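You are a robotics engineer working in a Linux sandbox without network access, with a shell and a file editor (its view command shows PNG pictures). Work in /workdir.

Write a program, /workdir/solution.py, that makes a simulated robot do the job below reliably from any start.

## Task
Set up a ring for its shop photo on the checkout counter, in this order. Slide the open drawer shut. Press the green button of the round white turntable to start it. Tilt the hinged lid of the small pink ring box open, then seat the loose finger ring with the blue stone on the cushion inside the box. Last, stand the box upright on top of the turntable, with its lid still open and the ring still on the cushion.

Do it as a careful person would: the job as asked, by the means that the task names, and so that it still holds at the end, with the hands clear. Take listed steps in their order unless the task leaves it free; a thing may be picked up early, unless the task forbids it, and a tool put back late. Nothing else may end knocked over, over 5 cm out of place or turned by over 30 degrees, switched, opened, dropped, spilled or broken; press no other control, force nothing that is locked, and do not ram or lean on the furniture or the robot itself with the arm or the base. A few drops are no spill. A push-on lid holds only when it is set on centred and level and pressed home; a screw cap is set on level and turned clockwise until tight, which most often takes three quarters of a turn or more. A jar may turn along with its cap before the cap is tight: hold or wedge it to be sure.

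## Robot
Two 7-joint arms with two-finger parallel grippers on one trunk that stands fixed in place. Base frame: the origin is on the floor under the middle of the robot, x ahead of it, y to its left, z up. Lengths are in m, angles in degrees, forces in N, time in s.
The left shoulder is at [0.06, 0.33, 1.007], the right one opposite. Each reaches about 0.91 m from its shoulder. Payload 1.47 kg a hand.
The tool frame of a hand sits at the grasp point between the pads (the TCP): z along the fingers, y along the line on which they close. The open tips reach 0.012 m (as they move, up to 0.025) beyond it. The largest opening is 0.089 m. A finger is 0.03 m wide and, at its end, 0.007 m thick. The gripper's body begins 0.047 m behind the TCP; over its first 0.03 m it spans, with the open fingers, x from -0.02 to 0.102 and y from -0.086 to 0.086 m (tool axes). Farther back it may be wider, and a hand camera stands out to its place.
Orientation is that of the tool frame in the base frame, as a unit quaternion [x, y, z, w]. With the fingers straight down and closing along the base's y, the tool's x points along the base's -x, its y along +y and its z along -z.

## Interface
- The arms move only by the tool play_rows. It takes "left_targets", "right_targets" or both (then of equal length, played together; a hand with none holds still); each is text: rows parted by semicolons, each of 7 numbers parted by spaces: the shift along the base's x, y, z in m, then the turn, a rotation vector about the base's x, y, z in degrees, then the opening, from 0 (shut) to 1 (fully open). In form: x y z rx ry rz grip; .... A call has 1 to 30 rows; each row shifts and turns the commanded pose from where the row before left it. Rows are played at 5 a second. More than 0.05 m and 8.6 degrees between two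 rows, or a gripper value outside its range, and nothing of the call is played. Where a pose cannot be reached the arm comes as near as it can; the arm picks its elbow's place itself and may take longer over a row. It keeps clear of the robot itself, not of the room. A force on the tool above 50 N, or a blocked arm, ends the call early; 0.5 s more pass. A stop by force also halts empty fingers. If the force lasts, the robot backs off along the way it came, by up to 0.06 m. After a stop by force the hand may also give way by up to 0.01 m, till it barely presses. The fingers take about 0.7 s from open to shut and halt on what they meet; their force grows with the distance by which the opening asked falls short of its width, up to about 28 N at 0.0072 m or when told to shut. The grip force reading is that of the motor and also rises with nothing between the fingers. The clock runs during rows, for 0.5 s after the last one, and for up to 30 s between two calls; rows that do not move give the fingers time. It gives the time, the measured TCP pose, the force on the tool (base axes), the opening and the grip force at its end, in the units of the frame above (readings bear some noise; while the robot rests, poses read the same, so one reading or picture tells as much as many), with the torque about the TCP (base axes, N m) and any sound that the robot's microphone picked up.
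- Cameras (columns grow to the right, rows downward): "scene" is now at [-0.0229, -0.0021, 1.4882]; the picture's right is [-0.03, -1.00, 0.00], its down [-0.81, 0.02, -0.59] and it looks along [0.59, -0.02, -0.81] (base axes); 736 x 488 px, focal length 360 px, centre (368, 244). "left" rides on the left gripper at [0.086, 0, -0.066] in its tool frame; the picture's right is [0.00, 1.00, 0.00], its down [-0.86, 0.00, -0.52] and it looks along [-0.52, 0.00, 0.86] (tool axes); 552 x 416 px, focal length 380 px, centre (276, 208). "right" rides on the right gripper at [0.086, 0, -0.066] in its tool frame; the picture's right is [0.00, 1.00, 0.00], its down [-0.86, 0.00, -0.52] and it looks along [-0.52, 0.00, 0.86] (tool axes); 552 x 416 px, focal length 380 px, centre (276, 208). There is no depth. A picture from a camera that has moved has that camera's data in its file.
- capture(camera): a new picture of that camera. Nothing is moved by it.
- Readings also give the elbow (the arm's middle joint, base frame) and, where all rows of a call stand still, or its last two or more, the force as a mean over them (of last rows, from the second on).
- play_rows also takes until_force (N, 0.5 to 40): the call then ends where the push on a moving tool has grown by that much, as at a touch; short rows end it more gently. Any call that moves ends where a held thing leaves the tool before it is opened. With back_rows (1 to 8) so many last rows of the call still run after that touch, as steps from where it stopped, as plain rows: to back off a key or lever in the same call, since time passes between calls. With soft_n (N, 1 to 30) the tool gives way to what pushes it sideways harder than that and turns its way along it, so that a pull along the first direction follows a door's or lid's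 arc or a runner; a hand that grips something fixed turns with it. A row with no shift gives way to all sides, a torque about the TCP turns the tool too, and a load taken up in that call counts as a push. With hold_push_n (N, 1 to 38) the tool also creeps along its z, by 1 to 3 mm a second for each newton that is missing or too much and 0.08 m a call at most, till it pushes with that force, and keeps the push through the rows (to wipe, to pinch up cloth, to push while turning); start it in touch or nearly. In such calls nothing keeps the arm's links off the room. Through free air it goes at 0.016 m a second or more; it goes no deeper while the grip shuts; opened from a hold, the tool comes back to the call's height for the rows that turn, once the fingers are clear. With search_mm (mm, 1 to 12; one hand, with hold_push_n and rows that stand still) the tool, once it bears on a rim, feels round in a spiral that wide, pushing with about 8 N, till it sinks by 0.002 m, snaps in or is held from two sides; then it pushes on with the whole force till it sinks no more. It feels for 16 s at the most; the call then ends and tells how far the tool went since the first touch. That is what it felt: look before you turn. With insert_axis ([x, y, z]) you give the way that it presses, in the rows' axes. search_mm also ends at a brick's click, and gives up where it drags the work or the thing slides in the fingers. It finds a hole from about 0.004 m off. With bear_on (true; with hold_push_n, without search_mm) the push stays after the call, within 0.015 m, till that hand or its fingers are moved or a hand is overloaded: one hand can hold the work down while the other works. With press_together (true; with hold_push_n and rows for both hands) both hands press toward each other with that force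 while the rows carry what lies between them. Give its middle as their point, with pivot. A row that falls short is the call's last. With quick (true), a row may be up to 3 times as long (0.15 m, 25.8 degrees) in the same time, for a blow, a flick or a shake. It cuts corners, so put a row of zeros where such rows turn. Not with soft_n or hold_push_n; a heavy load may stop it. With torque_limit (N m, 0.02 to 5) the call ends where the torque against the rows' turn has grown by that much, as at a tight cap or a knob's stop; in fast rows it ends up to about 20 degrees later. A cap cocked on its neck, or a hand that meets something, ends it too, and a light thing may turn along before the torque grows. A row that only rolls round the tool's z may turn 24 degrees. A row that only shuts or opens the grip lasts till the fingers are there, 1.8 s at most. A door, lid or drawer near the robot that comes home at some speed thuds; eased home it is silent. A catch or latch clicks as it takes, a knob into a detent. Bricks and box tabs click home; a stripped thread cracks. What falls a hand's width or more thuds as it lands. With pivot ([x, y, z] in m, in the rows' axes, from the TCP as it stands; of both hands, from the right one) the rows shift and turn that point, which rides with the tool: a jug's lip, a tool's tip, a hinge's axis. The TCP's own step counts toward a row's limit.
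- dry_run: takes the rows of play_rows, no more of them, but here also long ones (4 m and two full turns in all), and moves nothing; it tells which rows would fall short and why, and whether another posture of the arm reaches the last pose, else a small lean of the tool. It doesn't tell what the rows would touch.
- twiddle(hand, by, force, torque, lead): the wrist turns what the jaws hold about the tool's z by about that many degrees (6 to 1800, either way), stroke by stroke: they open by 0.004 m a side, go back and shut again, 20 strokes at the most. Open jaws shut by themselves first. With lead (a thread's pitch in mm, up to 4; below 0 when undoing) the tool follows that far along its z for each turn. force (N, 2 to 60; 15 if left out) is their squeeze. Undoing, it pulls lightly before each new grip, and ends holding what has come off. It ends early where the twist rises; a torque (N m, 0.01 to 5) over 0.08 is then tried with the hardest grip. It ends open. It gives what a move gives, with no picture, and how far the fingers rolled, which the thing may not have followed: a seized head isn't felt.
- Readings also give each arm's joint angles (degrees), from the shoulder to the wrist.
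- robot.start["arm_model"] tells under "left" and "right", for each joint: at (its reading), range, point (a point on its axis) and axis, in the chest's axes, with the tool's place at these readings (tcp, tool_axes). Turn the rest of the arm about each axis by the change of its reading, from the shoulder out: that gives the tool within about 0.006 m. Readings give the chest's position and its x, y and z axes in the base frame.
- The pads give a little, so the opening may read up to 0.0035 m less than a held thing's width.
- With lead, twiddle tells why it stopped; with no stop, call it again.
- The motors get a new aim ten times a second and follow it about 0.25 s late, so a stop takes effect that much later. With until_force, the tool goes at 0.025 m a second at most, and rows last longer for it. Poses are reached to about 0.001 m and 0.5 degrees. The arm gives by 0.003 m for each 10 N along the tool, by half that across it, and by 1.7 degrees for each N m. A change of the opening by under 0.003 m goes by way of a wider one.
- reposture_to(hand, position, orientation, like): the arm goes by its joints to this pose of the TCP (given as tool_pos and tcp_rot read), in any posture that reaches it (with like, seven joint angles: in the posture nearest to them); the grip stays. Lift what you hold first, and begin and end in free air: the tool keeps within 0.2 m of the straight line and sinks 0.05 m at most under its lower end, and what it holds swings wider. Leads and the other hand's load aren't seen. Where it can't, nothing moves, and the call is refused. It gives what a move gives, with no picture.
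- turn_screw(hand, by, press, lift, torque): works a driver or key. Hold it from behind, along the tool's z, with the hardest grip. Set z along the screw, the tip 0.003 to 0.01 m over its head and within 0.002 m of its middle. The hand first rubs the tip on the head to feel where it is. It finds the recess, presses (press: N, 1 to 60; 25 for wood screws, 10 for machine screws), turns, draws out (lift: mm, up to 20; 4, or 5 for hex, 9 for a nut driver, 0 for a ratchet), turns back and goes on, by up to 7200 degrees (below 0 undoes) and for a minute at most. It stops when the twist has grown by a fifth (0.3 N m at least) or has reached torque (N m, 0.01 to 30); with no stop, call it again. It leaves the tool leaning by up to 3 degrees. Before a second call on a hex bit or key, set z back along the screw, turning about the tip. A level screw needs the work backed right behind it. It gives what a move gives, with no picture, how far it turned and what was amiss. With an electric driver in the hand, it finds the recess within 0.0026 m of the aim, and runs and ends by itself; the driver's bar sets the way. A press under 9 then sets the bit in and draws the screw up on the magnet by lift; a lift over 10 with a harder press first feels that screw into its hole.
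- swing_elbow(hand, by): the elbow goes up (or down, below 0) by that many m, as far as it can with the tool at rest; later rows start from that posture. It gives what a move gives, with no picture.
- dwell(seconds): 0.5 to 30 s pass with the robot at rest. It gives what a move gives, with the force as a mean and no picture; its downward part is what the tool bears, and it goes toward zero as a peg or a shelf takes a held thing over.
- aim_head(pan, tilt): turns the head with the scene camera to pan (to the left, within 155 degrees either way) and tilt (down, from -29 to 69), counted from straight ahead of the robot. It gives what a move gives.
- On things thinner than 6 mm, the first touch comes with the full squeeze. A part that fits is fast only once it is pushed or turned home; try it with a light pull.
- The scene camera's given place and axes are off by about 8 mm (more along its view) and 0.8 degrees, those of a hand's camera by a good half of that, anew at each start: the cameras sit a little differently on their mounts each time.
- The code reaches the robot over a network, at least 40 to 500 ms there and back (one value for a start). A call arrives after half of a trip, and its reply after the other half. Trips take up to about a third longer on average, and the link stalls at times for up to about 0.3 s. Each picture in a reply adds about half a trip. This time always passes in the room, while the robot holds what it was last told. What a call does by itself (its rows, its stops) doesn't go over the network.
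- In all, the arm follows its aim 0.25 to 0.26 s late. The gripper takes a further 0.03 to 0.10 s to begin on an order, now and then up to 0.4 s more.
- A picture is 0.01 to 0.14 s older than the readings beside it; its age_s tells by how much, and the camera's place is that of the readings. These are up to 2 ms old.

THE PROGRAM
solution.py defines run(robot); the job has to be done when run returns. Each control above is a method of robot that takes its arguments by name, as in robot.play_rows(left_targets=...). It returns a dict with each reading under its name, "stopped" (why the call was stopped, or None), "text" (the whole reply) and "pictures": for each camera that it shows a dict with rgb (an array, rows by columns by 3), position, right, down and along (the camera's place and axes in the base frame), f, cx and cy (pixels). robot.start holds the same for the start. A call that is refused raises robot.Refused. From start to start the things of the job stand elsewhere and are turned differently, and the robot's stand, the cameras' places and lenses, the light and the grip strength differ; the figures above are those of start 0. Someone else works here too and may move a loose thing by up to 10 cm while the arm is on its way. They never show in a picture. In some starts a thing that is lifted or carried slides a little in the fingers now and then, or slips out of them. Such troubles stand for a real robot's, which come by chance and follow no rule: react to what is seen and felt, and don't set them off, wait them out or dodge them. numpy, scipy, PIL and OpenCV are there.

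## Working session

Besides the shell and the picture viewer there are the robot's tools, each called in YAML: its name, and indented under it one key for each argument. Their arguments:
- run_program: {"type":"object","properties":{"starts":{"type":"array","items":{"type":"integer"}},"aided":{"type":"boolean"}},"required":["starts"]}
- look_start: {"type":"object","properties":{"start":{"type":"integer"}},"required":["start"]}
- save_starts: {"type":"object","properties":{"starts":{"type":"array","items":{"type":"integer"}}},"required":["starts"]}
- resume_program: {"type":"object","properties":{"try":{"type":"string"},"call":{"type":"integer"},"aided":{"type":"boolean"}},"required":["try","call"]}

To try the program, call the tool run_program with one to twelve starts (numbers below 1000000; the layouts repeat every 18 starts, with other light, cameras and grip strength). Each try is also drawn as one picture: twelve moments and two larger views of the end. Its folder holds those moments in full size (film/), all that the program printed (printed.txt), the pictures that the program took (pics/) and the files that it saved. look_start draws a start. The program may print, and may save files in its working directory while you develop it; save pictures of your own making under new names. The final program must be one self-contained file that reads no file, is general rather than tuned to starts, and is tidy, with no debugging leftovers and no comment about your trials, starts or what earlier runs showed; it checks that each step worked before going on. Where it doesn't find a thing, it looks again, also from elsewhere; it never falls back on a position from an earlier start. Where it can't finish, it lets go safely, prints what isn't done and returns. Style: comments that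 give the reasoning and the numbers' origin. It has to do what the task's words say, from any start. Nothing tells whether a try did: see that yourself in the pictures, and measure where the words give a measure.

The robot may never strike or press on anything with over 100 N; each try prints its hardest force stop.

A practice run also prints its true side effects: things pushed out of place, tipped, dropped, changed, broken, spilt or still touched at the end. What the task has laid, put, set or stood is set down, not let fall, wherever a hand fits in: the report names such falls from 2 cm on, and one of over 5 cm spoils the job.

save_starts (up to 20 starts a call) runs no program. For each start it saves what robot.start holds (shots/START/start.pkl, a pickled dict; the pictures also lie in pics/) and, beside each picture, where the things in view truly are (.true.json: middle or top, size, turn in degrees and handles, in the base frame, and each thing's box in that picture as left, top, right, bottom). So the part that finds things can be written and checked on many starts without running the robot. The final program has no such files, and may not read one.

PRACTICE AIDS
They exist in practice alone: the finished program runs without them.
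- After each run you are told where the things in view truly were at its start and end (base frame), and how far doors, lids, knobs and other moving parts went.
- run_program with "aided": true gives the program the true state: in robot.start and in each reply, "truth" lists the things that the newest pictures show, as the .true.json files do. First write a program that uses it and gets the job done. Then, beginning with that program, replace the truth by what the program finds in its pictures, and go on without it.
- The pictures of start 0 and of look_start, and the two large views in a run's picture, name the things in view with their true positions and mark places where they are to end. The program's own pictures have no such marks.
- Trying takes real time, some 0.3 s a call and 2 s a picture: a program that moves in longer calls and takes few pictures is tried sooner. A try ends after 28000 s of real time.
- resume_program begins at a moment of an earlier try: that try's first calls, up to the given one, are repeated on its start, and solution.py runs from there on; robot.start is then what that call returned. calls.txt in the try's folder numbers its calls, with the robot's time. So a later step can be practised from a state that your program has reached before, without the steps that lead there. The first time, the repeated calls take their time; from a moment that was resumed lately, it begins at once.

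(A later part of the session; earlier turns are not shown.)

View /workdir/pics/m.png

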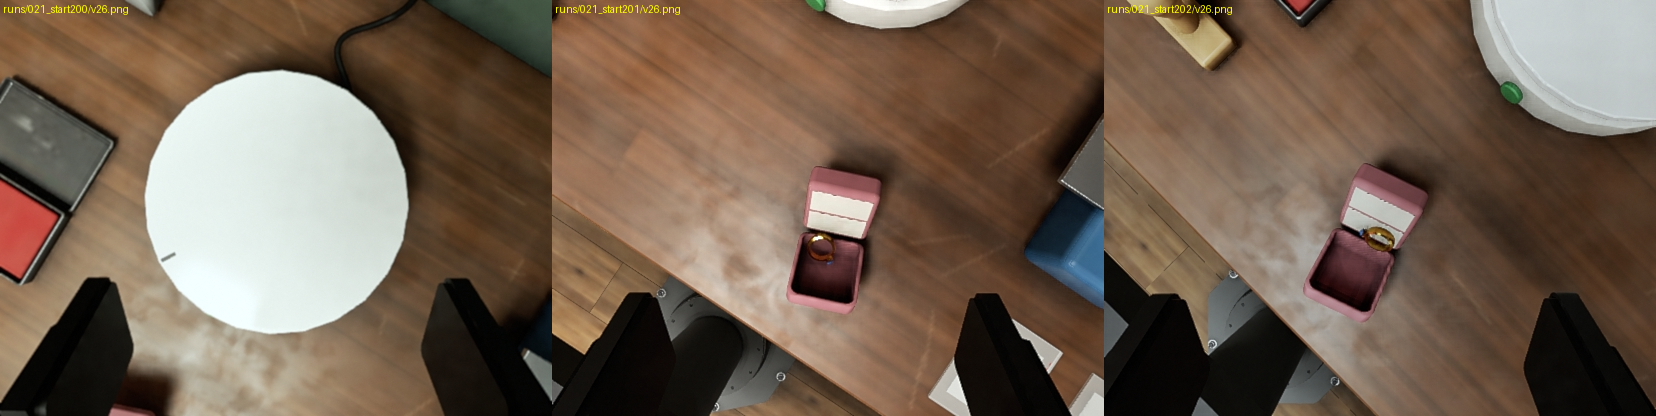

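run_program:
  starts: [208,209,210,211,212,213,214,215,216,217,218,219]

```text
start 208: the program ran to its end; ended at 244 s after 111 calls; force stops 0; side effects: none; picture: runs/022_start208/film.png
truly, at the start (base frame, m): earring cards drawer middle [0.462, 0.047, 0.739], slid to 0.12 (shut 0.0, open 0.338); pink ring box lid middle [0.474, 0.052, 0.895], turned to -0.0 degrees (shut 0.0, open 95.0); blue solitaire ring middle [0.51, -0.146, 0.863], turned 167.0 degrees; pink ring box cushion top [0.474, 0.052, 0.882], turned 116.0 degrees; ring box middle [0.474, 0.052, 0.871], turned 116.0 degrees; photo turntable top [0.72, 0.05, 0.91], turned -90.0 degrees; rubber stamp middle [0.49, 0.25, 0.899], turned -90.0 degrees; earring sleeve middle [0.46, -0.23, 0.862], turned -90.0 degrees; ink pad middle [0.62, 0.25, 0.868], turned -90.0 degrees; blank gift card middle [0.49, 0.39, 0.86], turned -90.0 degrees; earring sleeve middle [0.46, -0.33, 0.862], turned -90.0 degrees; kite earring card middle [0.42, 0.202, 0.742], turned -90.0 degrees; star earring card middle [0.42, 0.14, 0.742], turned -90.0 degrees; three-bead earring card middle [0.42, 0.264, 0.742], turned -90.0 degrees; stud earring card middle [0.35, 0.202, 0.742], turned -90.0 degrees; oval drop earring card middle [0.35, -0.108, 0.742], turned -90.0 degrees
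truly, at the end (base frame, m): earring cards drawer middle [0.582, 0.047, 0.739], slid to -0.0 (shut 0.0, open 0.338); photo turntable button middle [0.618, 0.051, 0.88], slid to -0.0 (shut 0.0, open 0.002); pink ring box lid middle [0.759, 0.052, 0.959], turned to 91.3 degrees (shut 0.0, open 95.0); blue solitaire ring middle [0.717, 0.051, 0.935], turned -98.0 degrees; pink ring box cushion top [0.72, 0.049, 0.932], turned -86.0 degrees; ring box middle [0.72, 0.049, 0.921], turned -86.0 degrees; photo turntable top [0.721, 0.05, 0.91], turned 175.0 degrees; earring sleeve middle [0.46, -0.33, 0.862], turned -90.0 degrees; blank gift card middle [0.49, 0.39, 0.86], turned -90.0 degrees; kraft gift bag middle [0.56, 0.57, 0.924]; earring sleeve middle [0.46, -0.23, 0.862], turned -90.0 degrees; card reader cancel key middle [0.426, -0.704, 0.885], slid to -0.0 (shut 0.0, open 0.002); rubber stamp middle [0.49, 0.25, 0.899], turned -90.0 degrees; card reader five key middle [0.459, -0.72, 0.891], slid to -0.0 (shut 0.0, open 0.002)
truly, parts that move: earring cards drawer slides from 0 (shut) to 338 (open) mm: 120 at the start, -0 to 120 on the way, -0 at the end; pink ring box lid turns from 0 (shut) to 95 (open) degrees: -0 at the start, -0 to 95 on the way, 91.3 at the end; card reader cancel key slides from 0 (shut) to 2 (open) mm: -0 at the start, -0 to -0 on the way, -0 at the end; card reader five key slides from 0 (shut) to 2 (open) mm: -0 at the start, -0 to -0 on the way, -0 at the end; card reader enter key slides from 0 (shut) to 2 (open) mm: -0 at the start, -0 to -0 on the way, -0 at the end; photo turntable button slides from 0 (shut) to 2 (open) mm: -0 at the start, -0 to 0.8 on the way, -0 at the end; photo turntable plate turns from 0 (shut) to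 360 (open) degrees: -0 at the start, -0 to 7592.5 on the way, 7592.5 at the end; bag sealer arm turns from 24 (shut) to -1 (open) degrees: 24 at the start, 24 to 24 on the way, 24 at the end
Done: the open box stands on the turning turntable with the ring on its cushion.

start 209: the program ran to its end; ended at 373 s after 151 calls; force stops 0; side effects: none; picture: runs/022_start209/film.png
truly, at the start (base frame, m): earring cards drawer middle [0.562, 0.047, 0.739], slid to 0.12 (shut 0.0, open 0.338); photo turntable button middle [0.717, 0.05, 0.88], slid to -0.0 (shut 0.0, open 0.002); pink ring box lid middle [0.565, -0.131, 0.895], turned to -0.0 degrees (shut 0.0, open 95.0); blue solitaire ring middle [0.638, -0.103, 0.863], turned 82.0 degrees; pink ring box cushion top [0.565, -0.131, 0.882], turned -70.0 degrees; ring box middle [0.565, -0.131, 0.871], turned -70.0 degrees; photo turntable top [0.82, 0.05, 0.91], turned -90.0 degrees; earring sleeve middle [0.56, -0.23, 0.862], turned -90.0 degrees; earring sleeve middle [0.56, -0.33, 0.862], turned -90.0 degrees; rubber stamp middle [0.59, 0.25, 0.899], turned -90.0 degrees; stud earring card middle [0.45, -0.17, 0.742], turned -90.0 degrees; oval drop earring card middle [0.52, -0.17, 0.742], turned -90.0 degrees; oval drop earring card middle [0.45, -0.108, 0.742], turned -90.0 degrees; three-bead earring card middle [0.52, -0.108, 0.742], turned -90.0 degrees; bag sealer arm middle [0.775, -0.23, 0.996], turned to 24.0 degrees (shut 24.0, open -1.0); flower earring card middle [0.45, 0.14, 0.742], turned -90.0 degrees
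truly, at the end (base frame, m): earring cards drawer middle [0.682, 0.047, 0.739], slid to -0.0 (shut 0.0, open 0.338); photo turntable button middle [0.717, 0.05, 0.88], slid to -0.0 (shut 0.0, open 0.002); pink ring box lid middle [0.821, 0.089, 0.959], turned to 91.1 degrees (shut 0.0, open 95.0); blue solitaire ring middle [0.82, 0.048, 0.935], turned -23.0 degrees; pink ring box cushion top [0.821, 0.05, 0.932], turned 0.0 degrees; ring box middle [0.821, 0.05, 0.921], turned 0.0 degrees; photo turntable top [0.82, 0.05, 0.91], turned 12.0 degrees; earring sleeve middle [0.56, -0.33, 0.862], turned -90.0 degrees
truly, parts that move: earring cards drawer slides from 0 (shut) to 338 (open) mm: 120 at the start, -0 to 120 on the way, -0 at the end; photo turntable button slides from 0 (shut) to 2 (open) mm: -0 at the start, -0 to 1.5 on the way, -0 at the end; pink ring box lid turns from 0 (shut) to 95 (open) degrees: -0 at the start, -0 to 95 on the way, 91.1 at the end; bag sealer arm turns from 24 (shut) to -1 (open) degrees: 24 at the start, 24 to 24 on the way, 24 at the end; photo turntable plate turns from 0 (shut) to 360 (open) degrees: -0 at the start, -0 to 13151 on the way, 13151 at the end
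Done: the open box stands on the turning turntable with the ring on its cushion.

start 210: the program ran to its end; ended at 246 s after 110 calls; force stops 0; side effects: none; picture: runs/022_start210/film.png
truly, at the start (base frame, m): earring cards drawer middle [0.512, 0.097, 0.739], slid to 0.12 (shut 0.0, open 0.338); photo turntable button middle [0.667, 0.1, 0.88], slid to -0.0 (shut 0.0, open 0.002); pink ring box lid middle [0.534, -0.053, 0.895], turned to -0.0 degrees (shut 0.0, open 95.0); blue solitaire ring middle [0.531, 0.058, 0.863], turned 148.0 degrees; pink ring box cushion top [0.534, -0.053, 0.882], turned 146.0 degrees; ring box middle [0.534, -0.053, 0.871], turned 146.0 degrees; photo turntable top [0.77, 0.1, 0.91], turned -90.0 degrees; earring sleeve middle [0.51, -0.18, 0.862], turned -90.0 degrees; earring sleeve middle [0.51, -0.28, 0.862], turned -90.0 degrees; rubber stamp middle [0.54, 0.3, 0.899], turned -90.0 degrees; bag sealer arm middle [0.725, -0.18, 0.996], turned to 24.0 degrees (shut 24.0, open -1.0); stud earring card middle [0.4, -0.12, 0.742], turned -90.0 degrees; oval drop earring card middle [0.47, -0.12, 0.742], turned -90.0 degrees; blank gift card middle [0.54, 0.44, 0.86], turned -90.0 degrees; ink pad middle [0.67, 0.3, 0.868], turned -90.0 degrees; oval drop earring card middle [0.4, -0.058, 0.742], turned -90.0 degrees
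truly, at the end (base frame, m): earring cards drawer middle [0.632, 0.097, 0.739], slid to -0.0 (shut 0.0, open 0.338); photo turntable button middle [0.668, 0.1, 0.88], slid to -0.0 (shut 0.0, open 0.002); pink ring box lid middle [0.81, 0.104, 0.959], turned to 91.7 degrees (shut 0.0, open 95.0); blue solitaire ring middle [0.77, 0.098, 0.935], turned -69.0 degrees; pink ring box cushion top [0.772, 0.099, 0.932], turned -82.0 degrees; ring box middle [0.772, 0.099, 0.921], turned -82.0 degrees; photo turntable top [0.771, 0.1, 0.91], turned -60.0 degrees; earring sleeve middle [0.51, -0.28, 0.862], turned -90.0 degrees; blank gift card middle [0.54, 0.44, 0.86], turned -90.0 degrees; card reader cancel key middle [0.476, -0.654, 0.885], slid to -0.0 (shut 0.0, open 0.002); rubber stamp middle [0.54, 0.3, 0.899], turned -90.0 degrees; card reader five key middle [0.509, -0.67, 0.891], slid to -0.0 (shut 0.0, open 0.002); kraft gift bag middle [0.61, 0.62, 0.924]
truly, parts that move: earring cards drawer slides from 0 (shut) to 338 (open) mm: 120 at the start, -0 to 120 on the way, -0 at the end; photo turntable button slides from 0 (shut) to 2 (open) mm: -0 at the start, -0 to 1.4 on the way, -0 at the end; pink ring box lid turns from 0 (shut) to 95 (open) degrees: -0 at the start, -0 to 95 on the way, 91.7 at the end; bag sealer arm turns from 24 (shut) to -1 (open) degrees: 24 at the start, 24 to 24 on the way, 24 at the end; photo turntable plate turns from 0 (shut) to 360 (open) degrees: -0 at the start, -0 to 7701.8 on the way, 7701.8 at the end; card reader cancel key slides from 0 (shut) to 2 (open) mm: -0 at the start, -0 to -0 on the way, -0 at the end; card reader five key slides from 0 (shut) to 2 (open) mm: -0 at the start, -0 to -0 on the way, -0 at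 the end
Done: the open box stands on the turning turntable with the ring on its cushion.

start 211: the program ran to its end; ended at 295 s after 144 calls; force stops 0; side effects: none; picture: runs/022_start211/film.png
truly, at the start (base frame, m): earring cards drawer middle [0.462, 0.047, 0.739], slid to 0.12 (shut 0.0, open 0.338); photo turntable button middle [0.617, 0.05, 0.88], slid to -0.0 (shut 0.0, open 0.002); pink ring box lid middle [0.494, 0.127, 0.895], turned to -0.0 degrees (shut 0.0, open 95.0); blue solitaire ring middle [0.608, -0.129, 0.863], turned -84.0 degrees; pink ring box cushion top [0.494, 0.127, 0.882], turned -147.0 degrees; ring box middle [0.494, 0.127, 0.871], turned -147.0 degrees; photo turntable top [0.72, 0.05, 0.91], turned -90.0 degrees; earring sleeve middle [0.46, -0.23, 0.862], turned -90.0 degrees; rubber stamp middle [0.49, 0.25, 0.899], turned -90.0 degrees; earring sleeve middle [0.46, -0.33, 0.862], turned -90.0 degrees; bag sealer arm middle [0.675, -0.23, 0.996], turned to 24.0 degrees (shut 24.0, open -1.0); oval drop earring card middle [0.35, -0.108, 0.742], turned -90.0 degrees; three-bead earring card middle [0.42, -0.108, 0.742], turned -90.0 degrees; triangle earring card middle [0.35, -0.046, 0.742], turned -90.0 degrees; four-bead earring card middle [0.42, -0.046, 0.742], turned -90.0 degrees; stud earring card middle [0.35, -0.17, 0.742], turned -90.0 degrees
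truly, at the end (base frame, m): earring cards drawer middle [0.582, 0.047, 0.739], slid to -0.0 (shut 0.0, open 0.338); photo turntable button middle [0.621, 0.051, 0.88], slid to -0.0 (shut 0.0, open 0.002); pink ring box lid middle [0.686, 0.061, 0.959], turned to 91.0 degrees (shut 0.0, open 95.0); blue solitaire ring middle [0.724, 0.05, 0.935], turned 151.0 degrees; pink ring box cushion top [0.723, 0.05, 0.932], turned 74.0 degrees; ring box middle [0.723, 0.05, 0.921], turned 74.0 degrees; photo turntable top [0.724, 0.05, 0.91], turned 103.0 degrees; earring sleeve middle [0.46, -0.33, 0.862], turned -90.0 degrees; blank gift card middle [0.49, 0.39, 0.86], turned -90.0 degrees; kraft gift bag middle [0.56, 0.57, 0.924]; earring sleeve middle [0.46, -0.23, 0.862], turned -90.0 degrees; card reader cancel key middle [0.426, -0.704, 0.885], slid to -0.0 (shut 0.0, open 0.002); rubber stamp middle [0.49, 0.25, 0.899], turned -90.0 degrees
truly, parts that move: earring cards drawer slides from 0 (shut) to 338 (open) mm: 120 at the start, -0 to 120 on the way, -0 at the end; photo turntable button slides from 0 (shut) to 2 (open) mm: -0 at the start, -0 to 1.5 on the way, -0 at the end; pink ring box lid turns from 0 (shut) to 95 (open) degrees: -0 at the start, -0 to 95 on the way, 91 at the end; bag sealer arm turns from 24 (shut) to -1 (open) degrees: 24 at the start, 24 to 24 on the way, 24 at the end; card reader cancel key slides from 0 (shut) to 2 (open) mm: -0 at the start, -0 to -0 on the way, -0 at the end; card reader five key slides from 0 (shut) to 2 (open) mm: -0 at the start, -0 to -0 on the way, -0 at the end; photo turntable plate turns from 0 (shut) to 360 (open) degrees: -0 at the start, -0 to 10054 on the way, 10054 at the end
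Done: the open box stands on the turning turntable with the ring on its cushion.

start 212: the program ran to its end; ended at 317 s after 140 calls; force stops 0; side effects: none; picture: runs/022_start212/film.png
truly, at the start (base frame, m): earring cards drawer middle [0.412, 0.047, 0.739], slid to 0.12 (shut 0.0, open 0.338); photo turntable button middle [0.567, 0.05, 0.88], slid to -0.0 (shut 0.0, open 0.002); pink ring box lid middle [0.401, 0.096, 0.895], turned to -0.0 degrees (shut 0.0, open 95.0); blue solitaire ring middle [0.543, -0.089, 0.863], turned -161.0 degrees; pink ring box cushion top [0.401, 0.096, 0.882], turned -55.0 degrees; ring box middle [0.401, 0.096, 0.871], turned -55.0 degrees; photo turntable top [0.67, 0.05, 0.91], turned -90.0 degrees; earring sleeve middle [0.41, -0.23, 0.862], turned -90.0 degrees; earring sleeve middle [0.41, -0.33, 0.862], turned -90.0 degrees; rubber stamp middle [0.44, 0.25, 0.899], turned -90.0 degrees; three-bead earring card middle [0.37, -0.108, 0.742], turned -90.0 degrees; oval drop earring card middle [0.37, -0.17, 0.742], turned -90.0 degrees; oval drop earring card middle [0.3, -0.108, 0.742], turned -90.0 degrees; stud earring card middle [0.3, -0.17, 0.742], turned -90.0 degrees; bag sealer middle [0.65, -0.214, 0.907], turned -90.0 degrees; four-bead earring card middle [0.37, -0.046, 0.742], turned -90.0 degrees
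truly, at the end (base frame, m): earring cards drawer middle [0.532, 0.047, 0.739], slid to -0.0 (shut 0.0, open 0.338); photo turntable button middle [0.567, 0.05, 0.88], slid to -0.0 (shut 0.0, open 0.002); pink ring box lid middle [0.646, 0.079, 0.959], turned to 90.9 degrees (shut 0.0, open 95.0); blue solitaire ring middle [0.674, 0.051, 0.935], turned 165.0 degrees; pink ring box cushion top [0.671, 0.05, 0.932], turned 41.0 degrees; ring box middle [0.671, 0.05, 0.921], turned 41.0 degrees; photo turntable top [0.67, 0.05, 0.91], turned 23.0 degrees; earring sleeve middle [0.41, -0.33, 0.862], turned -90.0 degrees; kraft gift bag middle [0.51, 0.57, 0.924]; blank gift card middle [0.44, 0.39, 0.86], turned -90.0 degrees; earring sleeve middle [0.41, -0.23, 0.862], turned -90.0 degrees; card reader cancel key middle [0.376, -0.704, 0.885], slid to -0.0 (shut 0.0, open 0.002); rubber stamp middle [0.44, 0.25, 0.899], turned -90.0 degrees; card reader five key middle [0.409, -0.72, 0.891], slid to -0.0 (shut 0.0, open 0.002); card reader enter key middle [0.376, -0.737, 0.885], slid to -0.0 (shut 0.0, open 0.002); bag sealer arm middle [0.625, -0.23, 0.996], turned to 24.0 degrees (shut 24.0, open -1.0)
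truly, parts that move: earring cards drawer slides from 0 (shut) to 338 (open) mm: 120 at the start, -0 to 120 on the way, -0 at the end; photo turntable button slides from 0 (shut) to 2 (open) mm: -0 at the start, -0 to 1.5 on the way, -0 at the end; pink ring box lid turns from 0 (shut) to 95 (open) degrees: -0 at the start, -0 to 95 on the way, 90.9 at the end; card reader five key slides from 0 (shut) to 2 (open) mm: -0 at the start, -0 to -0 on the way, -0 at the end; bag sealer arm turns from 24 (shut) to -1 (open) degrees: 24 at the start, 24 to 24 on the way, 24 at the end; photo turntable plate turns from 0 (shut) to 360 (open) degrees: -0 at the start, -0 to 11032.3 on the way, 11032.3 at the end; card reader cancel key slides from 0 (shut) to 2 (open) mm: -0 at the start, -0 to -0 on the way, -0 at the end; card reader enter key slides from 0 (shut) to 2 (open) mm: -0 at the start, -0 to -0 on the way, -0 at the end
Done: the open box stands on the turning turntable with the ring on its cushion.

start 213: the program ran to its end; ended at 243 s after 112 calls; force stops 0; side effects: none; picture: runs/022_start213/film.png
truly, at the start (base frame, m): earring cards drawer middle [0.512, 0.097, 0.739], slid to 0.12 (shut 0.0, open 0.338); photo turntable button middle [0.667, 0.1, 0.88], slid to -0.0 (shut 0.0, open 0.002); pink ring box lid middle [0.586, -0.034, 0.895], turned to -0.0 degrees (shut 0.0, open 95.0); blue solitaire ring middle [0.454, -0.046, 0.863], turned 153.0 degrees; pink ring box cushion top [0.586, -0.034, 0.882], turned 123.0 degrees; ring box middle [0.586, -0.034, 0.871], turned 123.0 degrees; photo turntable top [0.77, 0.1, 0.91], turned -90.0 degrees; earring sleeve middle [0.51, -0.18, 0.862], turned -90.0 degrees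; earring sleeve middle [0.51, -0.28, 0.862], turned -90.0 degrees; rubber stamp middle [0.54, 0.3, 0.899], turned -90.0 degrees; stud earring card middle [0.4, -0.12, 0.742], turned -90.0 degrees; oval drop earring card middle [0.4, -0.058, 0.742], turned -90.0 degrees; oval drop earring card middle [0.47, -0.12, 0.742], turned -90.0 degrees; three-bead earring card middle [0.47, -0.058, 0.742], turned -90.0 degrees; triangle earring card middle [0.4, 0.004, 0.742], turned -90.0 degrees; bag sealer arm middle [0.725, -0.18, 0.996], turned to 24.0 degrees (shut 24.0, open -1.0)
truly, at the end (base frame, m): earring cards drawer middle [0.632, 0.097, 0.739], slid to -0.0 (shut 0.0, open 0.338); photo turntable button middle [0.67, 0.1, 0.88], slid to -0.0 (shut 0.0, open 0.002); pink ring box lid middle [0.812, 0.088, 0.959], turned to 91.6 degrees (shut 0.0, open 95.0); blue solitaire ring middle [0.772, 0.102, 0.935], turned -147.0 degrees; pink ring box cushion top [0.775, 0.1, 0.932], turned -107.0 degrees; ring box middle [0.775, 0.1, 0.921], turned -107.0 degrees; photo turntable top [0.773, 0.1, 0.91], turned -132.0 degrees; earring sleeve middle [0.51, -0.28, 0.862], turned -90.0 degrees; blank gift card middle [0.54, 0.44, 0.86], turned -90.0 degrees; card reader cancel key middle [0.476, -0.654, 0.885], slid to -0.0 (shut 0.0, open 0.002); card reader enter key middle [0.476, -0.687, 0.885], slid to -0.0 (shut 0.0, open 0.002); rubber stamp middle [0.54, 0.3, 0.899], turned -90.0 degrees; card reader five key middle [0.509, -0.67, 0.891], slid to -0.0 (shut 0.0, open 0.002); kraft gift bag middle [0.61, 0.62, 0.924]
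truly, parts that move: earring cards drawer slides from 0 (shut) to 338 (open) mm: 120 at the start, -0 to 120 on the way, -0 at the end; photo turntable button slides from 0 (shut) to 2 (open) mm: -0 at the start, -0 to -0 on the way, -0 at the end; pink ring box lid turns from 0 (shut) to 95 (open) degrees: -0 at the start, -0 to 95 on the way, 91.6 at the end; bag sealer arm turns from 24 (shut) to -1 (open) degrees: 24 at the start, 24 to 24 on the way, 24 at the end; card reader cancel key slides from 0 (shut) to 2 (open) mm: -0 at the start, -0 to -0 on the way, -0 at the end; card reader enter key slides from 0 (shut) to 2 (open) mm: -0 at the start, -0 to -0 on the way, -0 at the end; card reader five key slides from 0 (shut) to 2 (open) mm: -0 at the start, -0 to -0 on the way, -0 at the end; photo turntable plate turns from 0 (shut) to 360 (open) degrees: -0 at the start, -0 to 7640.6 on the way, 7640.6 at the end
Done: the open box stands on the turning turntable with the ring on its cushion.

start 214: the program ran to its end; ended at 314 s after 154 calls; force stops 0; side effects: none; picture: runs/022_start214/film.png
truly, at the start (base frame, m): earring cards drawer middle [0.462, 0.047, 0.739], slid to 0.12 (shut 0.0, open 0.338); photo turntable button middle [0.617, 0.05, 0.88], slid to -0.0 (shut 0.0, open 0.002); pink ring box lid middle [0.575, 0.098, 0.895], turned to -0.0 degrees (shut 0.0, open 95.0); blue solitaire ring middle [0.492, 0.041, 0.863], turned -146.0 degrees; pink ring box cushion top [0.575, 0.098, 0.882], turned 12.0 degrees; ring box middle [0.575, 0.098, 0.871], turned 12.0 degrees; photo turntable top [0.72, 0.05, 0.91], turned -90.0 degrees; rubber stamp middle [0.49, 0.25, 0.899], turned -90.0 degrees; earring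 sleeve middle [0.46, -0.23, 0.862], turned -90.0 degrees; bag sealer arm middle [0.675, -0.23, 0.996], turned to 24.0 degrees (shut 24.0, open -1.0); earring sleeve middle [0.46, -0.33, 0.862], turned -90.0 degrees; ink pad middle [0.62, 0.25, 0.868], turned -90.0 degrees; blank gift card middle [0.49, 0.39, 0.86], turned -90.0 degrees; stud earring card middle [0.35, 0.202, 0.742], turned -90.0 degrees; flower earring card middle [0.35, 0.14, 0.742], turned -90.0 degrees; kite earring card middle [0.42, 0.202, 0.742], turned -90.0 degrees
truly, at the end (base frame, m): earring cards drawer middle [0.582, 0.047, 0.739], slid to -0.0 (shut 0.0, open 0.338); photo turntable button middle [0.618, 0.05, 0.88], slid to -0.0 (shut 0.0, open 0.002); pink ring box lid middle [0.758, 0.03, 0.959], turned to 91.3 degrees (shut 0.0, open 95.0); blue solitaire ring middle [0.719, 0.049, 0.935], turned -85.0 degrees; pink ring box cushion top [0.724, 0.048, 0.932], turned -118.0 degrees; ring box middle [0.724, 0.048, 0.921], turned -118.0 degrees; photo turntable top [0.721, 0.05, 0.91], turned 10.0 degrees; earring sleeve middle [0.46, -0.33, 0.862], turned -90.0 degrees; blank gift card middle [0.49, 0.39, 0.86], turned -90.0 degrees; kraft gift bag middle [0.56, 0.57, 0.924]; earring sleeve middle [0.46, -0.23, 0.862], turned -90.0 degrees; card reader cancel key middle [0.426, -0.704, 0.885], slid to -0.0 (shut 0.0, open 0.002); rubber stamp middle [0.49, 0.25, 0.899], turned -90.0 degrees; card reader five key middle [0.459, -0.72, 0.891], slid to -0.0 (shut 0.0, open 0.002); card reader enter key middle [0.426, -0.737, 0.885], slid to -0.0 (shut 0.0, open 0.002)
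truly, parts that move: earring cards drawer slides from 0 (shut) to 338 (open) mm: 120 at the start, -0 to 120 on the way, -0 at the end; photo turntable button slides from 0 (shut) to 2 (open) mm: -0 at the start, -0 to 1.2 on the way, -0 at the end; pink ring box lid turns from 0 (shut) to 95 (open) degrees: -0 at the start, -0 to 95 on the way, 91.3 at the end; bag sealer arm turns from 24 (shut) to -1 (open) degrees: 24 at the start, 24 to 24 on the way, 24 at the end; card reader cancel key slides from 0 (shut) to 2 (open) mm: -0 at the start, -0 to -0 on the way, -0 at the end; card reader five key slides from 0 (shut) to 2 (open) mm: -0 at the start, -0 to -0 on the way, -0 at the end; card reader enter key slides from 0 (shut) to 2 (open) mm: -0 at the start, -0 to -0 on the way, -0 at the end; photo turntable plate turns from 0 (shut) to 360 (open) degrees: -0 at the start, -0 to 9592.9 on the way, 9592.9 at the end
Done: the open box stands on the turning turntable with the ring on its cushion.

start 215: the program ran to its end; ended at 277 s after 124 calls; force stops 0; side effects: none; picture: runs/022_start215/film.png
truly, at the start (base frame, m): earring cards drawer middle [0.512, -0.003, 0.739], slid to 0.12 (shut 0.0, open 0.338); photo turntable button middle [0.667, 0.0, 0.88], slid to -0.0 (shut 0.0, open 0.002); pink ring box lid middle [0.526, 0.1, 0.895], turned to -0.0 degrees (shut 0.0, open 95.0); blue solitaire ring middle [0.496, -0.155, 0.863], turned 65.0 degrees; pink ring box cushion top [0.526, 0.1, 0.882], turned -165.0 degrees; ring box middle [0.526, 0.1, 0.871], turned -165.0 degrees; photo turntable top [0.77, 0.0, 0.91], turned -90.0 degrees; rubber stamp middle [0.54, 0.2, 0.899], turned -90.0 degrees; earring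 sleeve middle [0.51, -0.28, 0.862], turned -90.0 degrees; blank gift card middle [0.54, 0.34, 0.86], turned -90.0 degrees; triangle earring card middle [0.4, -0.096, 0.742], turned -90.0 degrees; oval drop earring card middle [0.4, -0.158, 0.742], turned -90.0 degrees; oval drop earring card middle [0.4, -0.034, 0.742], turned -90.0 degrees; four-bead earring card middle [0.47, -0.096, 0.742], turned -90.0 degrees; three-bead earring card middle [0.47, -0.158, 0.742], turned -90.0 degrees; stud earring card middle [0.4, -0.22, 0.742], turned -90.0 degrees
truly, at the end (base frame, m): earring cards drawer middle [0.632, -0.003, 0.739], slid to -0.0 (shut 0.0, open 0.338); photo turntable button middle [0.668, 0.0, 0.88], slid to -0.0 (shut 0.0, open 0.002); pink ring box lid middle [0.811, 0.002, 0.959], turned to 90.6 degrees (shut 0.0, open 95.0); blue solitaire ring middle [0.768, 0.001, 0.935], turned -110.0 degrees; pink ring box cushion top [0.773, -0.001, 0.932], turned -85.0 degrees; ring box middle [0.773, -0.001, 0.921], turned -85.0 degrees; photo turntable top [0.771, 0.0, 0.91], turned 177.0 degrees; earring sleeve middle [0.51, -0.38, 0.862], turned -90.0 degrees; earring sleeve middle [0.51, -0.28, 0.862], turned -90.0 degrees; kraft gift bag middle [0.61, 0.52, 0.924]; blank gift card middle [0.54, 0.34, 0.86], turned -90.0 degrees
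truly, parts that move: earring cards drawer slides from 0 (shut) to 338 (open) mm: 120 at the start, -0 to 120 on the way, -0 at the end; photo turntable button slides from 0 (shut) to 2 (open) mm: -0 at the start, -0 to 1 on the way, -0 at the end; pink ring box lid turns from 0 (shut) to 95 (open) degrees: -0 at the start, -0 to 95 on the way, 90.6 at the end; photo turntable plate turns from 0 (shut) to 360 (open) degrees: -0 at the start, -0 to 9012.9 on the way, 9012.9 at the end
Done: the open box stands on the turning turntable with the ring on its cushion.

start 216: the program ran to its end; ended at 336 s after 146 calls; force stops 0; side effects: none; picture: runs/022_start216/film.png
truly, at the start (base frame, m): earring cards drawer middle [0.512, 0.047, 0.739], slid to 0.12 (shut 0.0, open 0.338); photo turntable button middle [0.667, 0.05, 0.88], slid to -0.0 (shut 0.0, open 0.002); pink ring box lid middle [0.483, 0.045, 0.895], turned to -0.0 degrees (shut 0.0, open 95.0); blue solitaire ring middle [0.67, -0.126, 0.863], turned -50.0 degrees; pink ring box cushion top [0.483, 0.045, 0.882], turned -147.0 degrees; ring box middle [0.483, 0.045, 0.871], turned -147.0 degrees; photo turntable top [0.77, 0.05, 0.91], turned -90.0 degrees; earring sleeve middle [0.51, -0.23, 0.862], turned -90.0 degrees; rubber stamp middle [0.54, 0.25, 0.899], turned -90.0 degrees; earring sleeve middle [0.51, -0.33, 0.862], turned -90.0 degrees; oval drop earring card middle [0.4, -0.108, 0.742], turned -90.0 degrees; stud earring card middle [0.4, -0.17, 0.742], turned -90.0 degrees; ink pad middle [0.67, 0.25, 0.868], turned -90.0 degrees; triangle earring card middle [0.4, -0.046, 0.742], turned -90.0 degrees; blank gift card middle [0.54, 0.39, 0.86],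 turned -90.0 degrees; three-bead earring card middle [0.47, -0.108, 0.742], turned -90.0 degrees
truly, at the end (base frame, m): earring cards drawer middle [0.632, 0.047, 0.739], slid to -0.0 (shut 0.0, open 0.338); photo turntable button middle [0.667, 0.05, 0.88], slid to -0.0 (shut 0.0, open 0.002); pink ring box lid middle [0.741, 0.022, 0.958], turned to 93.1 degrees (shut 0.0, open 95.0); blue solitaire ring middle [0.768, 0.051, 0.935], turned -85.0 degrees; pink ring box cushion top [0.769, 0.05, 0.932], turned 135.0 degrees; ring box middle [0.769, 0.05, 0.921], turned 135.0 degrees; photo turntable top [0.77, 0.05, 0.91], turned -155.0 degrees; earring sleeve middle [0.51, -0.33, 0.862], turned -90.0 degrees; blank gift card middle [0.54, 0.39, 0.86], turned -90.0 degrees; earring sleeve middle [0.51, -0.23, 0.862], turned -90.0 degrees; kraft gift bag middle [0.61, 0.57, 0.924]; card reader cancel key middle [0.476, -0.704, 0.885], slid to -0.0 (shut 0.0, open 0.002)
truly, parts that move: earring cards drawer slides from 0 (shut) to 338 (open) mm: 120 at the start, -0 to 120 on the way, -0 at the end; photo turntable button slides from 0 (shut) to 2 (open) mm: -0 at the start, -0 to 1.6 on the way, -0 at the end; pink ring box lid turns from 0 (shut) to 95 (open) degrees: -0 at the start, -0 to 95 on the way, 93.1 at the end; card reader cancel key slides from 0 (shut) to 2 (open) mm: -0 at the start, -0 to -0 on the way, -0 at the end; photo turntable plate turns from 0 (shut) to 360 (open) degrees: -0 at the start, -0 to 11561.5 on the way, 11561.5 at the end; bag sealer arm turns from 24 (shut) to -1 (open) degrees: 24 at the start, 24 to 24 on the way, 24 at the end
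Done: the open box stands on the turning turntable with the ring on its cushion.

start 217: the program ran to its end; ended at 261 s after 114 calls; force stops 0; side effects: none; picture: runs/022_start217/film.png
truly, at the start (base frame, m): earring cards drawer middle [0.412, 0.097, 0.739], slid to 0.12 (shut 0.0, open 0.338); photo turntable button middle [0.567, 0.1, 0.88], slid to -0.0 (shut 0.0, open 0.002); pink ring box lid middle [0.357, 0.138, 0.895], turned to -0.0 degrees (shut 0.0, open 95.0); blue solitaire ring middle [0.607, -0.082, 0.863], turned 94.0 degrees; pink ring box cushion top [0.357, 0.138, 0.882], turned 103.0 degrees; ring box middle [0.357, 0.138, 0.871], turned 103.0 degrees; photo turntable top [0.67, 0.1, 0.91], turned -90.0 degrees; earring sleeve middle [0.41, -0.18, 0.862], turned -90.0 degrees; bag sealer arm middle [0.625, -0.18, 0.996], turned to 24.0 degrees (shut 24.0, open -1.0); rubber stamp middle [0.44, 0.3, 0.899], turned -90.0 degrees; earring sleeve middle [0.41, -0.28, 0.862], turned -90.0 degrees; bag sealer middle [0.65, -0.164, 0.907], turned -90.0 degrees; ink pad middle [0.57, 0.3, 0.868], turned -90.0 degrees; three-bead earring card middle [0.37, -0.058, 0.742], turned -90.0 degrees; oval drop earring card middle [0.37, -0.12, 0.742], turned -90.0 degrees; blank gift card middle [0.44, 0.44, 0.86], turned -90.0 degrees
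truly, at the end (base frame, m): earring cards drawer middle [0.532, 0.097, 0.739], slid to -0.0 (shut 0.0, open 0.338); photo turntable button middle [0.57, 0.1, 0.88], slid to -0.0 (shut 0.0, open 0.002); pink ring box lid middle [0.647, 0.13, 0.959], turned to 90.5 degrees (shut 0.0, open 95.0); blue solitaire ring middle [0.67, 0.101, 0.935], turned -45.0 degrees; pink ring box cushion top [0.671, 0.101, 0.932], turned 39.0 degrees; ring box middle [0.671, 0.101, 0.921], turned 39.0 degrees; photo turntable top [0.672, 0.1, 0.91], turned 171.0 degrees; blank gift card middle [0.44, 0.44, 0.86], turned -90.0 degrees; earring sleeve middle [0.41, -0.28, 0.862], turned -90.0 degrees; kraft gift bag middle [0.51, 0.62, 0.924]; card reader cancel key middle [0.376, -0.654, 0.885], slid to -0.0 (shut 0.0, open 0.002); rubber stamp middle [0.44, 0.3, 0.899], turned -90.0 degrees; card reader five key middle [0.409, -0.67, 0.891], slid to -0.0 (shut 0.0, open 0.002); card reader enter key middle [0.376, -0.687, 0.885], slid to -0.0 (shut 0.0, open 0.002); earring sleeve middle [0.41, -0.18, 0.862], turned -90.0 degrees; card reader middle [0.45, -0.67, 0.886], turned -90.0 degrees
truly, parts that move: earring cards drawer slides from 0 (shut) to 338 (open) mm: 120 at the start, -0 to 120 on the way, -0 at the end; photo turntable button slides from 0 (shut) to 2 (open) mm: -0 at the start, -0 to 0.7 on the way, -0 at the end; pink ring box lid turns from 0 (shut) to 95 (open) degrees: -0 at the start, -0 to 95 on the way, 90.5 at the end; bag sealer arm turns from 24 (shut) to -1 (open) degrees: 24 at the start, 24 to 24 on the way, 24 at the end; card reader cancel key slides from 0 (shut) to 2 (open) mm: -0 at the start, -0 to -0 on the way, -0 at the end; card reader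 five key slides from 0 (shut) to 2 (open) mm: -0 at the start, -0 to -0 on the way, -0 at the end; card reader enter key slides from 0 (shut) to 2 (open) mm: -0 at the start, -0 to -0 on the way, -0 at the end; photo turntable plate turns from 0 (shut) to 360 (open) degrees: -0 at the start, -0 to 8296.6 on the way, 8296.6 at the end
Done: the open box stands on the turning turntable with the ring on its cushion.

start 218: the program ran to its end; ended at 227 s after 113 calls; force stops 0; side effects: none; picture: runs/022_start218/film.png
truly, at the start (base frame, m): earring cards drawer middle [0.412, 0.047, 0.739], slid to 0.12 (shut 0.0, open 0.338); photo turntable button middle [0.567, 0.05, 0.88], slid to -0.0 (shut 0.0, open 0.002); pink ring box lid middle [0.432, -0.016, 0.895], turned to -0.0 degrees (shut 0.0, open 95.0); blue solitaire ring middle [0.728, -0.097, 0.863], turned -29.0 degrees; pink ring box cushion top [0.432, -0.016, 0.882], turned 91.0 degrees; ring box middle [0.432, -0.016, 0.871], turned 91.0 degrees; photo turntable top [0.67, 0.05, 0.91], turned -90.0 degrees; rubber stamp middle [0.44, 0.25, 0.899], turned -90.0 degrees; earring sleeve middle [0.41, -0.23, 0.862], turned -90.0 degrees; bag sealer arm middle [0.625, -0.23, 0.996], turned to 24.0 degrees (shut 24.0, open -1.0); earring sleeve middle [0.41, -0.33, 0.862], turned -90.0 degrees; ink pad middle [0.57, 0.25, 0.868], turned -90.0 degrees; photo turntable plate middle [0.67, 0.05, 0.906], turned to -0.0 degrees (shut 0.0, open 360.0); blank gift card middle [0.44, 0.39, 0.86], turned -90.0 degrees; bag sealer middle [0.65, -0.214, 0.907], turned -90.0 degrees; photo turntable middle [0.67, 0.05, 0.88], turned -90.0 degrees
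truly, at the end (base frame, m): earring cards drawer middle [0.532, 0.047, 0.739], slid to -0.0 (shut 0.0, open 0.338); photo turntable button middle [0.568, 0.05, 0.88], slid to -0.0 (shut 0.0, open 0.002); pink ring box lid middle [0.686, 0.012, 0.959], turned to 90.5 degrees (shut 0.0, open 95.0); blue solitaire ring middle [0.67, 0.046, 0.935], turned 41.0 degrees; pink ring box cushion top [0.669, 0.047, 0.932], turned -155.0 degrees; ring box middle [0.669, 0.047, 0.921], turned -155.0 degrees; photo turntable top [0.671, 0.05, 0.91], turned 124.0 degrees; earring sleeve middle [0.41, -0.33, 0.862], turned -90.0 degrees; kraft gift bag middle [0.51, 0.57, 0.924]; blank gift card middle [0.44, 0.39, 0.86], turned -90.0 degrees; earring sleeve middle [0.41, -0.23, 0.862], turned -90.0 degrees; card reader cancel key middle [0.376, -0.704, 0.885], slid to -0.0 (shut 0.0, open 0.002); rubber stamp middle [0.44, 0.25, 0.899], turned -90.0 degrees; card reader five key middle [0.409, -0.72, 0.891], slid to -0.0 (shut 0.0, open 0.002); card reader enter key middle [0.376, -0.737, 0.885], slid to -0.0 (shut 0.0, open 0.002); bag sealer arm middle [0.625, -0.23, 0.996], turned to 24.0 degrees (shut 24.0, open -1.0)
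truly, parts that move: earring cards drawer slides from 0 (shut) to 338 (open) mm: 120 at the start, -0 to 120 on the way, -0 at the end; photo turntable button slides from 0 (shut) to 2 (open) mm: -0 at the start, -0 to 1.2 on the way, -0 at the end; pink ring box lid turns from 0 (shut) to 95 (open) degrees: -0 at the start, -0 to 95 on the way, 90.5 at the end; bag sealer arm turns from 24 (shut) to -1 (open) degrees: 24 at the start, 24 to 24 on the way, 24 at the end; photo turntable plate turns from 0 (shut) to 360 (open) degrees: -0 at the start, -0 to 7201.4 on the way, 7201.4 at the end; card reader cancel key slides from 0 (shut) to 2 (open) mm: -0 at the start, -0 to -0 on the way, -0 at the end; card reader five key slides from 0 (shut) to 2 (open) mm: -0 at the start, -0 to -0 on the way, -0 at the end; card reader enter key slides from 0 (shut) to 2 (open) mm: -0 at the start, -0 to -0 on the way, -0 at the end
Done: the open box stands on the turning turntable with the ring on its cushion.

start 219: the program ran to its end; ended at 224 s after 111 calls; force stops 0; side effects: none; picture: runs/022_start219/film.png
truly, at the start (base frame, m): earring cards drawer middle [0.462, 0.047, 0.739], slid to 0.12 (shut 0.0, open 0.338); photo turntable button middle [0.617, 0.05, 0.88], slid to -0.0 (shut 0.0, open 0.002); pink ring box lid middle [0.493, -0.121, 0.895], turned to -0.0 degrees (shut 0.0, open 95.0); blue solitaire ring middle [0.526, 0.152, 0.863], turned -51.0 degrees; pink ring box cushion top [0.493, -0.121, 0.882], turned 119.0 degrees; ring box middle [0.493, -0.121, 0.871], turned 119.0 degrees; photo turntable top [0.72, 0.05, 0.91], turned -90.0 degrees; earring sleeve middle [0.46, -0.23, 0.862], turned -90.0 degrees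; rubber stamp middle [0.49, 0.25, 0.899], turned -90.0 degrees; earring sleeve middle [0.46, -0.33, 0.862], turned -90.0 degrees; bag sealer arm middle [0.675, -0.23, 0.996], turned to 24.0 degrees (shut 24.0, open -1.0); ink pad middle [0.62, 0.25, 0.868], turned -90.0 degrees; stud earring card middle [0.35, -0.17, 0.742], turned -90.0 degrees; oval drop earring card middle [0.42, -0.17, 0.742], turned -90.0 degrees; oval drop earring card middle [0.35, -0.108, 0.742], turned -90.0 degrees; kite earring card middle [0.35, 0.078, 0.742], turned -90.0 degrees
truly, at the end (base frame, m): earring cards drawer middle [0.582, 0.047, 0.739], slid to -0.0 (shut 0.0, open 0.338); photo turntable button middle [0.619, 0.051, 0.88], slid to -0.0 (shut 0.0, open 0.002); pink ring box lid middle [0.754, 0.028, 0.959], turned to 90.9 degrees (shut 0.0, open 95.0); blue solitaire ring middle [0.725, 0.053, 0.935], turned 92.0 degrees; pink ring box cushion top [0.723, 0.051, 0.932], turned -127.0 degrees; ring box middle [0.723, 0.051, 0.921], turned -127.0 degrees; photo turntable top [0.722, 0.05, 0.91], turned -61.0 degrees; earring sleeve middle [0.46, -0.33, 0.862], turned -90.0 degrees; blank gift card middle [0.49, 0.39, 0.86], turned -90.0 degrees; kraft gift bag middle [0.56, 0.57, 0.924]; earring sleeve middle [0.46, -0.23, 0.862], turned -90.0 degrees; card reader cancel key middle [0.426, -0.704, 0.885], slid to -0.0 (shut 0.0, open 0.002); rubber stamp middle [0.49, 0.25, 0.899], turned -90.0 degrees; card reader five key middle [0.459, -0.72, 0.891], slid to -0.0 (shut 0.0, open 0.002); card reader enter key middle [0.426, -0.737, 0.885], slid to -0.0 (shut 0.0, open 0.002)
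truly, parts that move: earring cards drawer slides from 0 (shut) to 338 (open) mm: 120 at the start, -0 to 120 on the way, -0 at the end; photo turntable button slides from 0 (shut) to 2 (open) mm: -0 at the start, -0 to -0 on the way, -0 at the end; pink ring box lid turns from 0 (shut) to 95 (open) degrees: -0 at the start, -0 to 95 on the way, 90.9 at the end; bag sealer arm turns from 24 (shut) to -1 (open) degrees: 24 at the start, 24 to 24 on the way, 24 at the end; card reader cancel key slides from 0 (shut) to 2 (open) mm: -0 at the start, -0 to -0 on the way, -0 at the end; card reader five key slides from 0 (shut) to 2 (open) mm: -0 at the start, -0 to -0 on the way, -0 at the end; card reader enter key slides from 0 (shut) to 2 (open) mm: -0 at the start, -0 to -0 on the way, -0 at the end; photo turntable plate turns from 0 (shut) to 360 (open) degrees: -0 at the start, -0 to 7012.3 on the way, 7012.3 at the end
Done: the open box stands on the turning turntable with the ring on its cushion.
```

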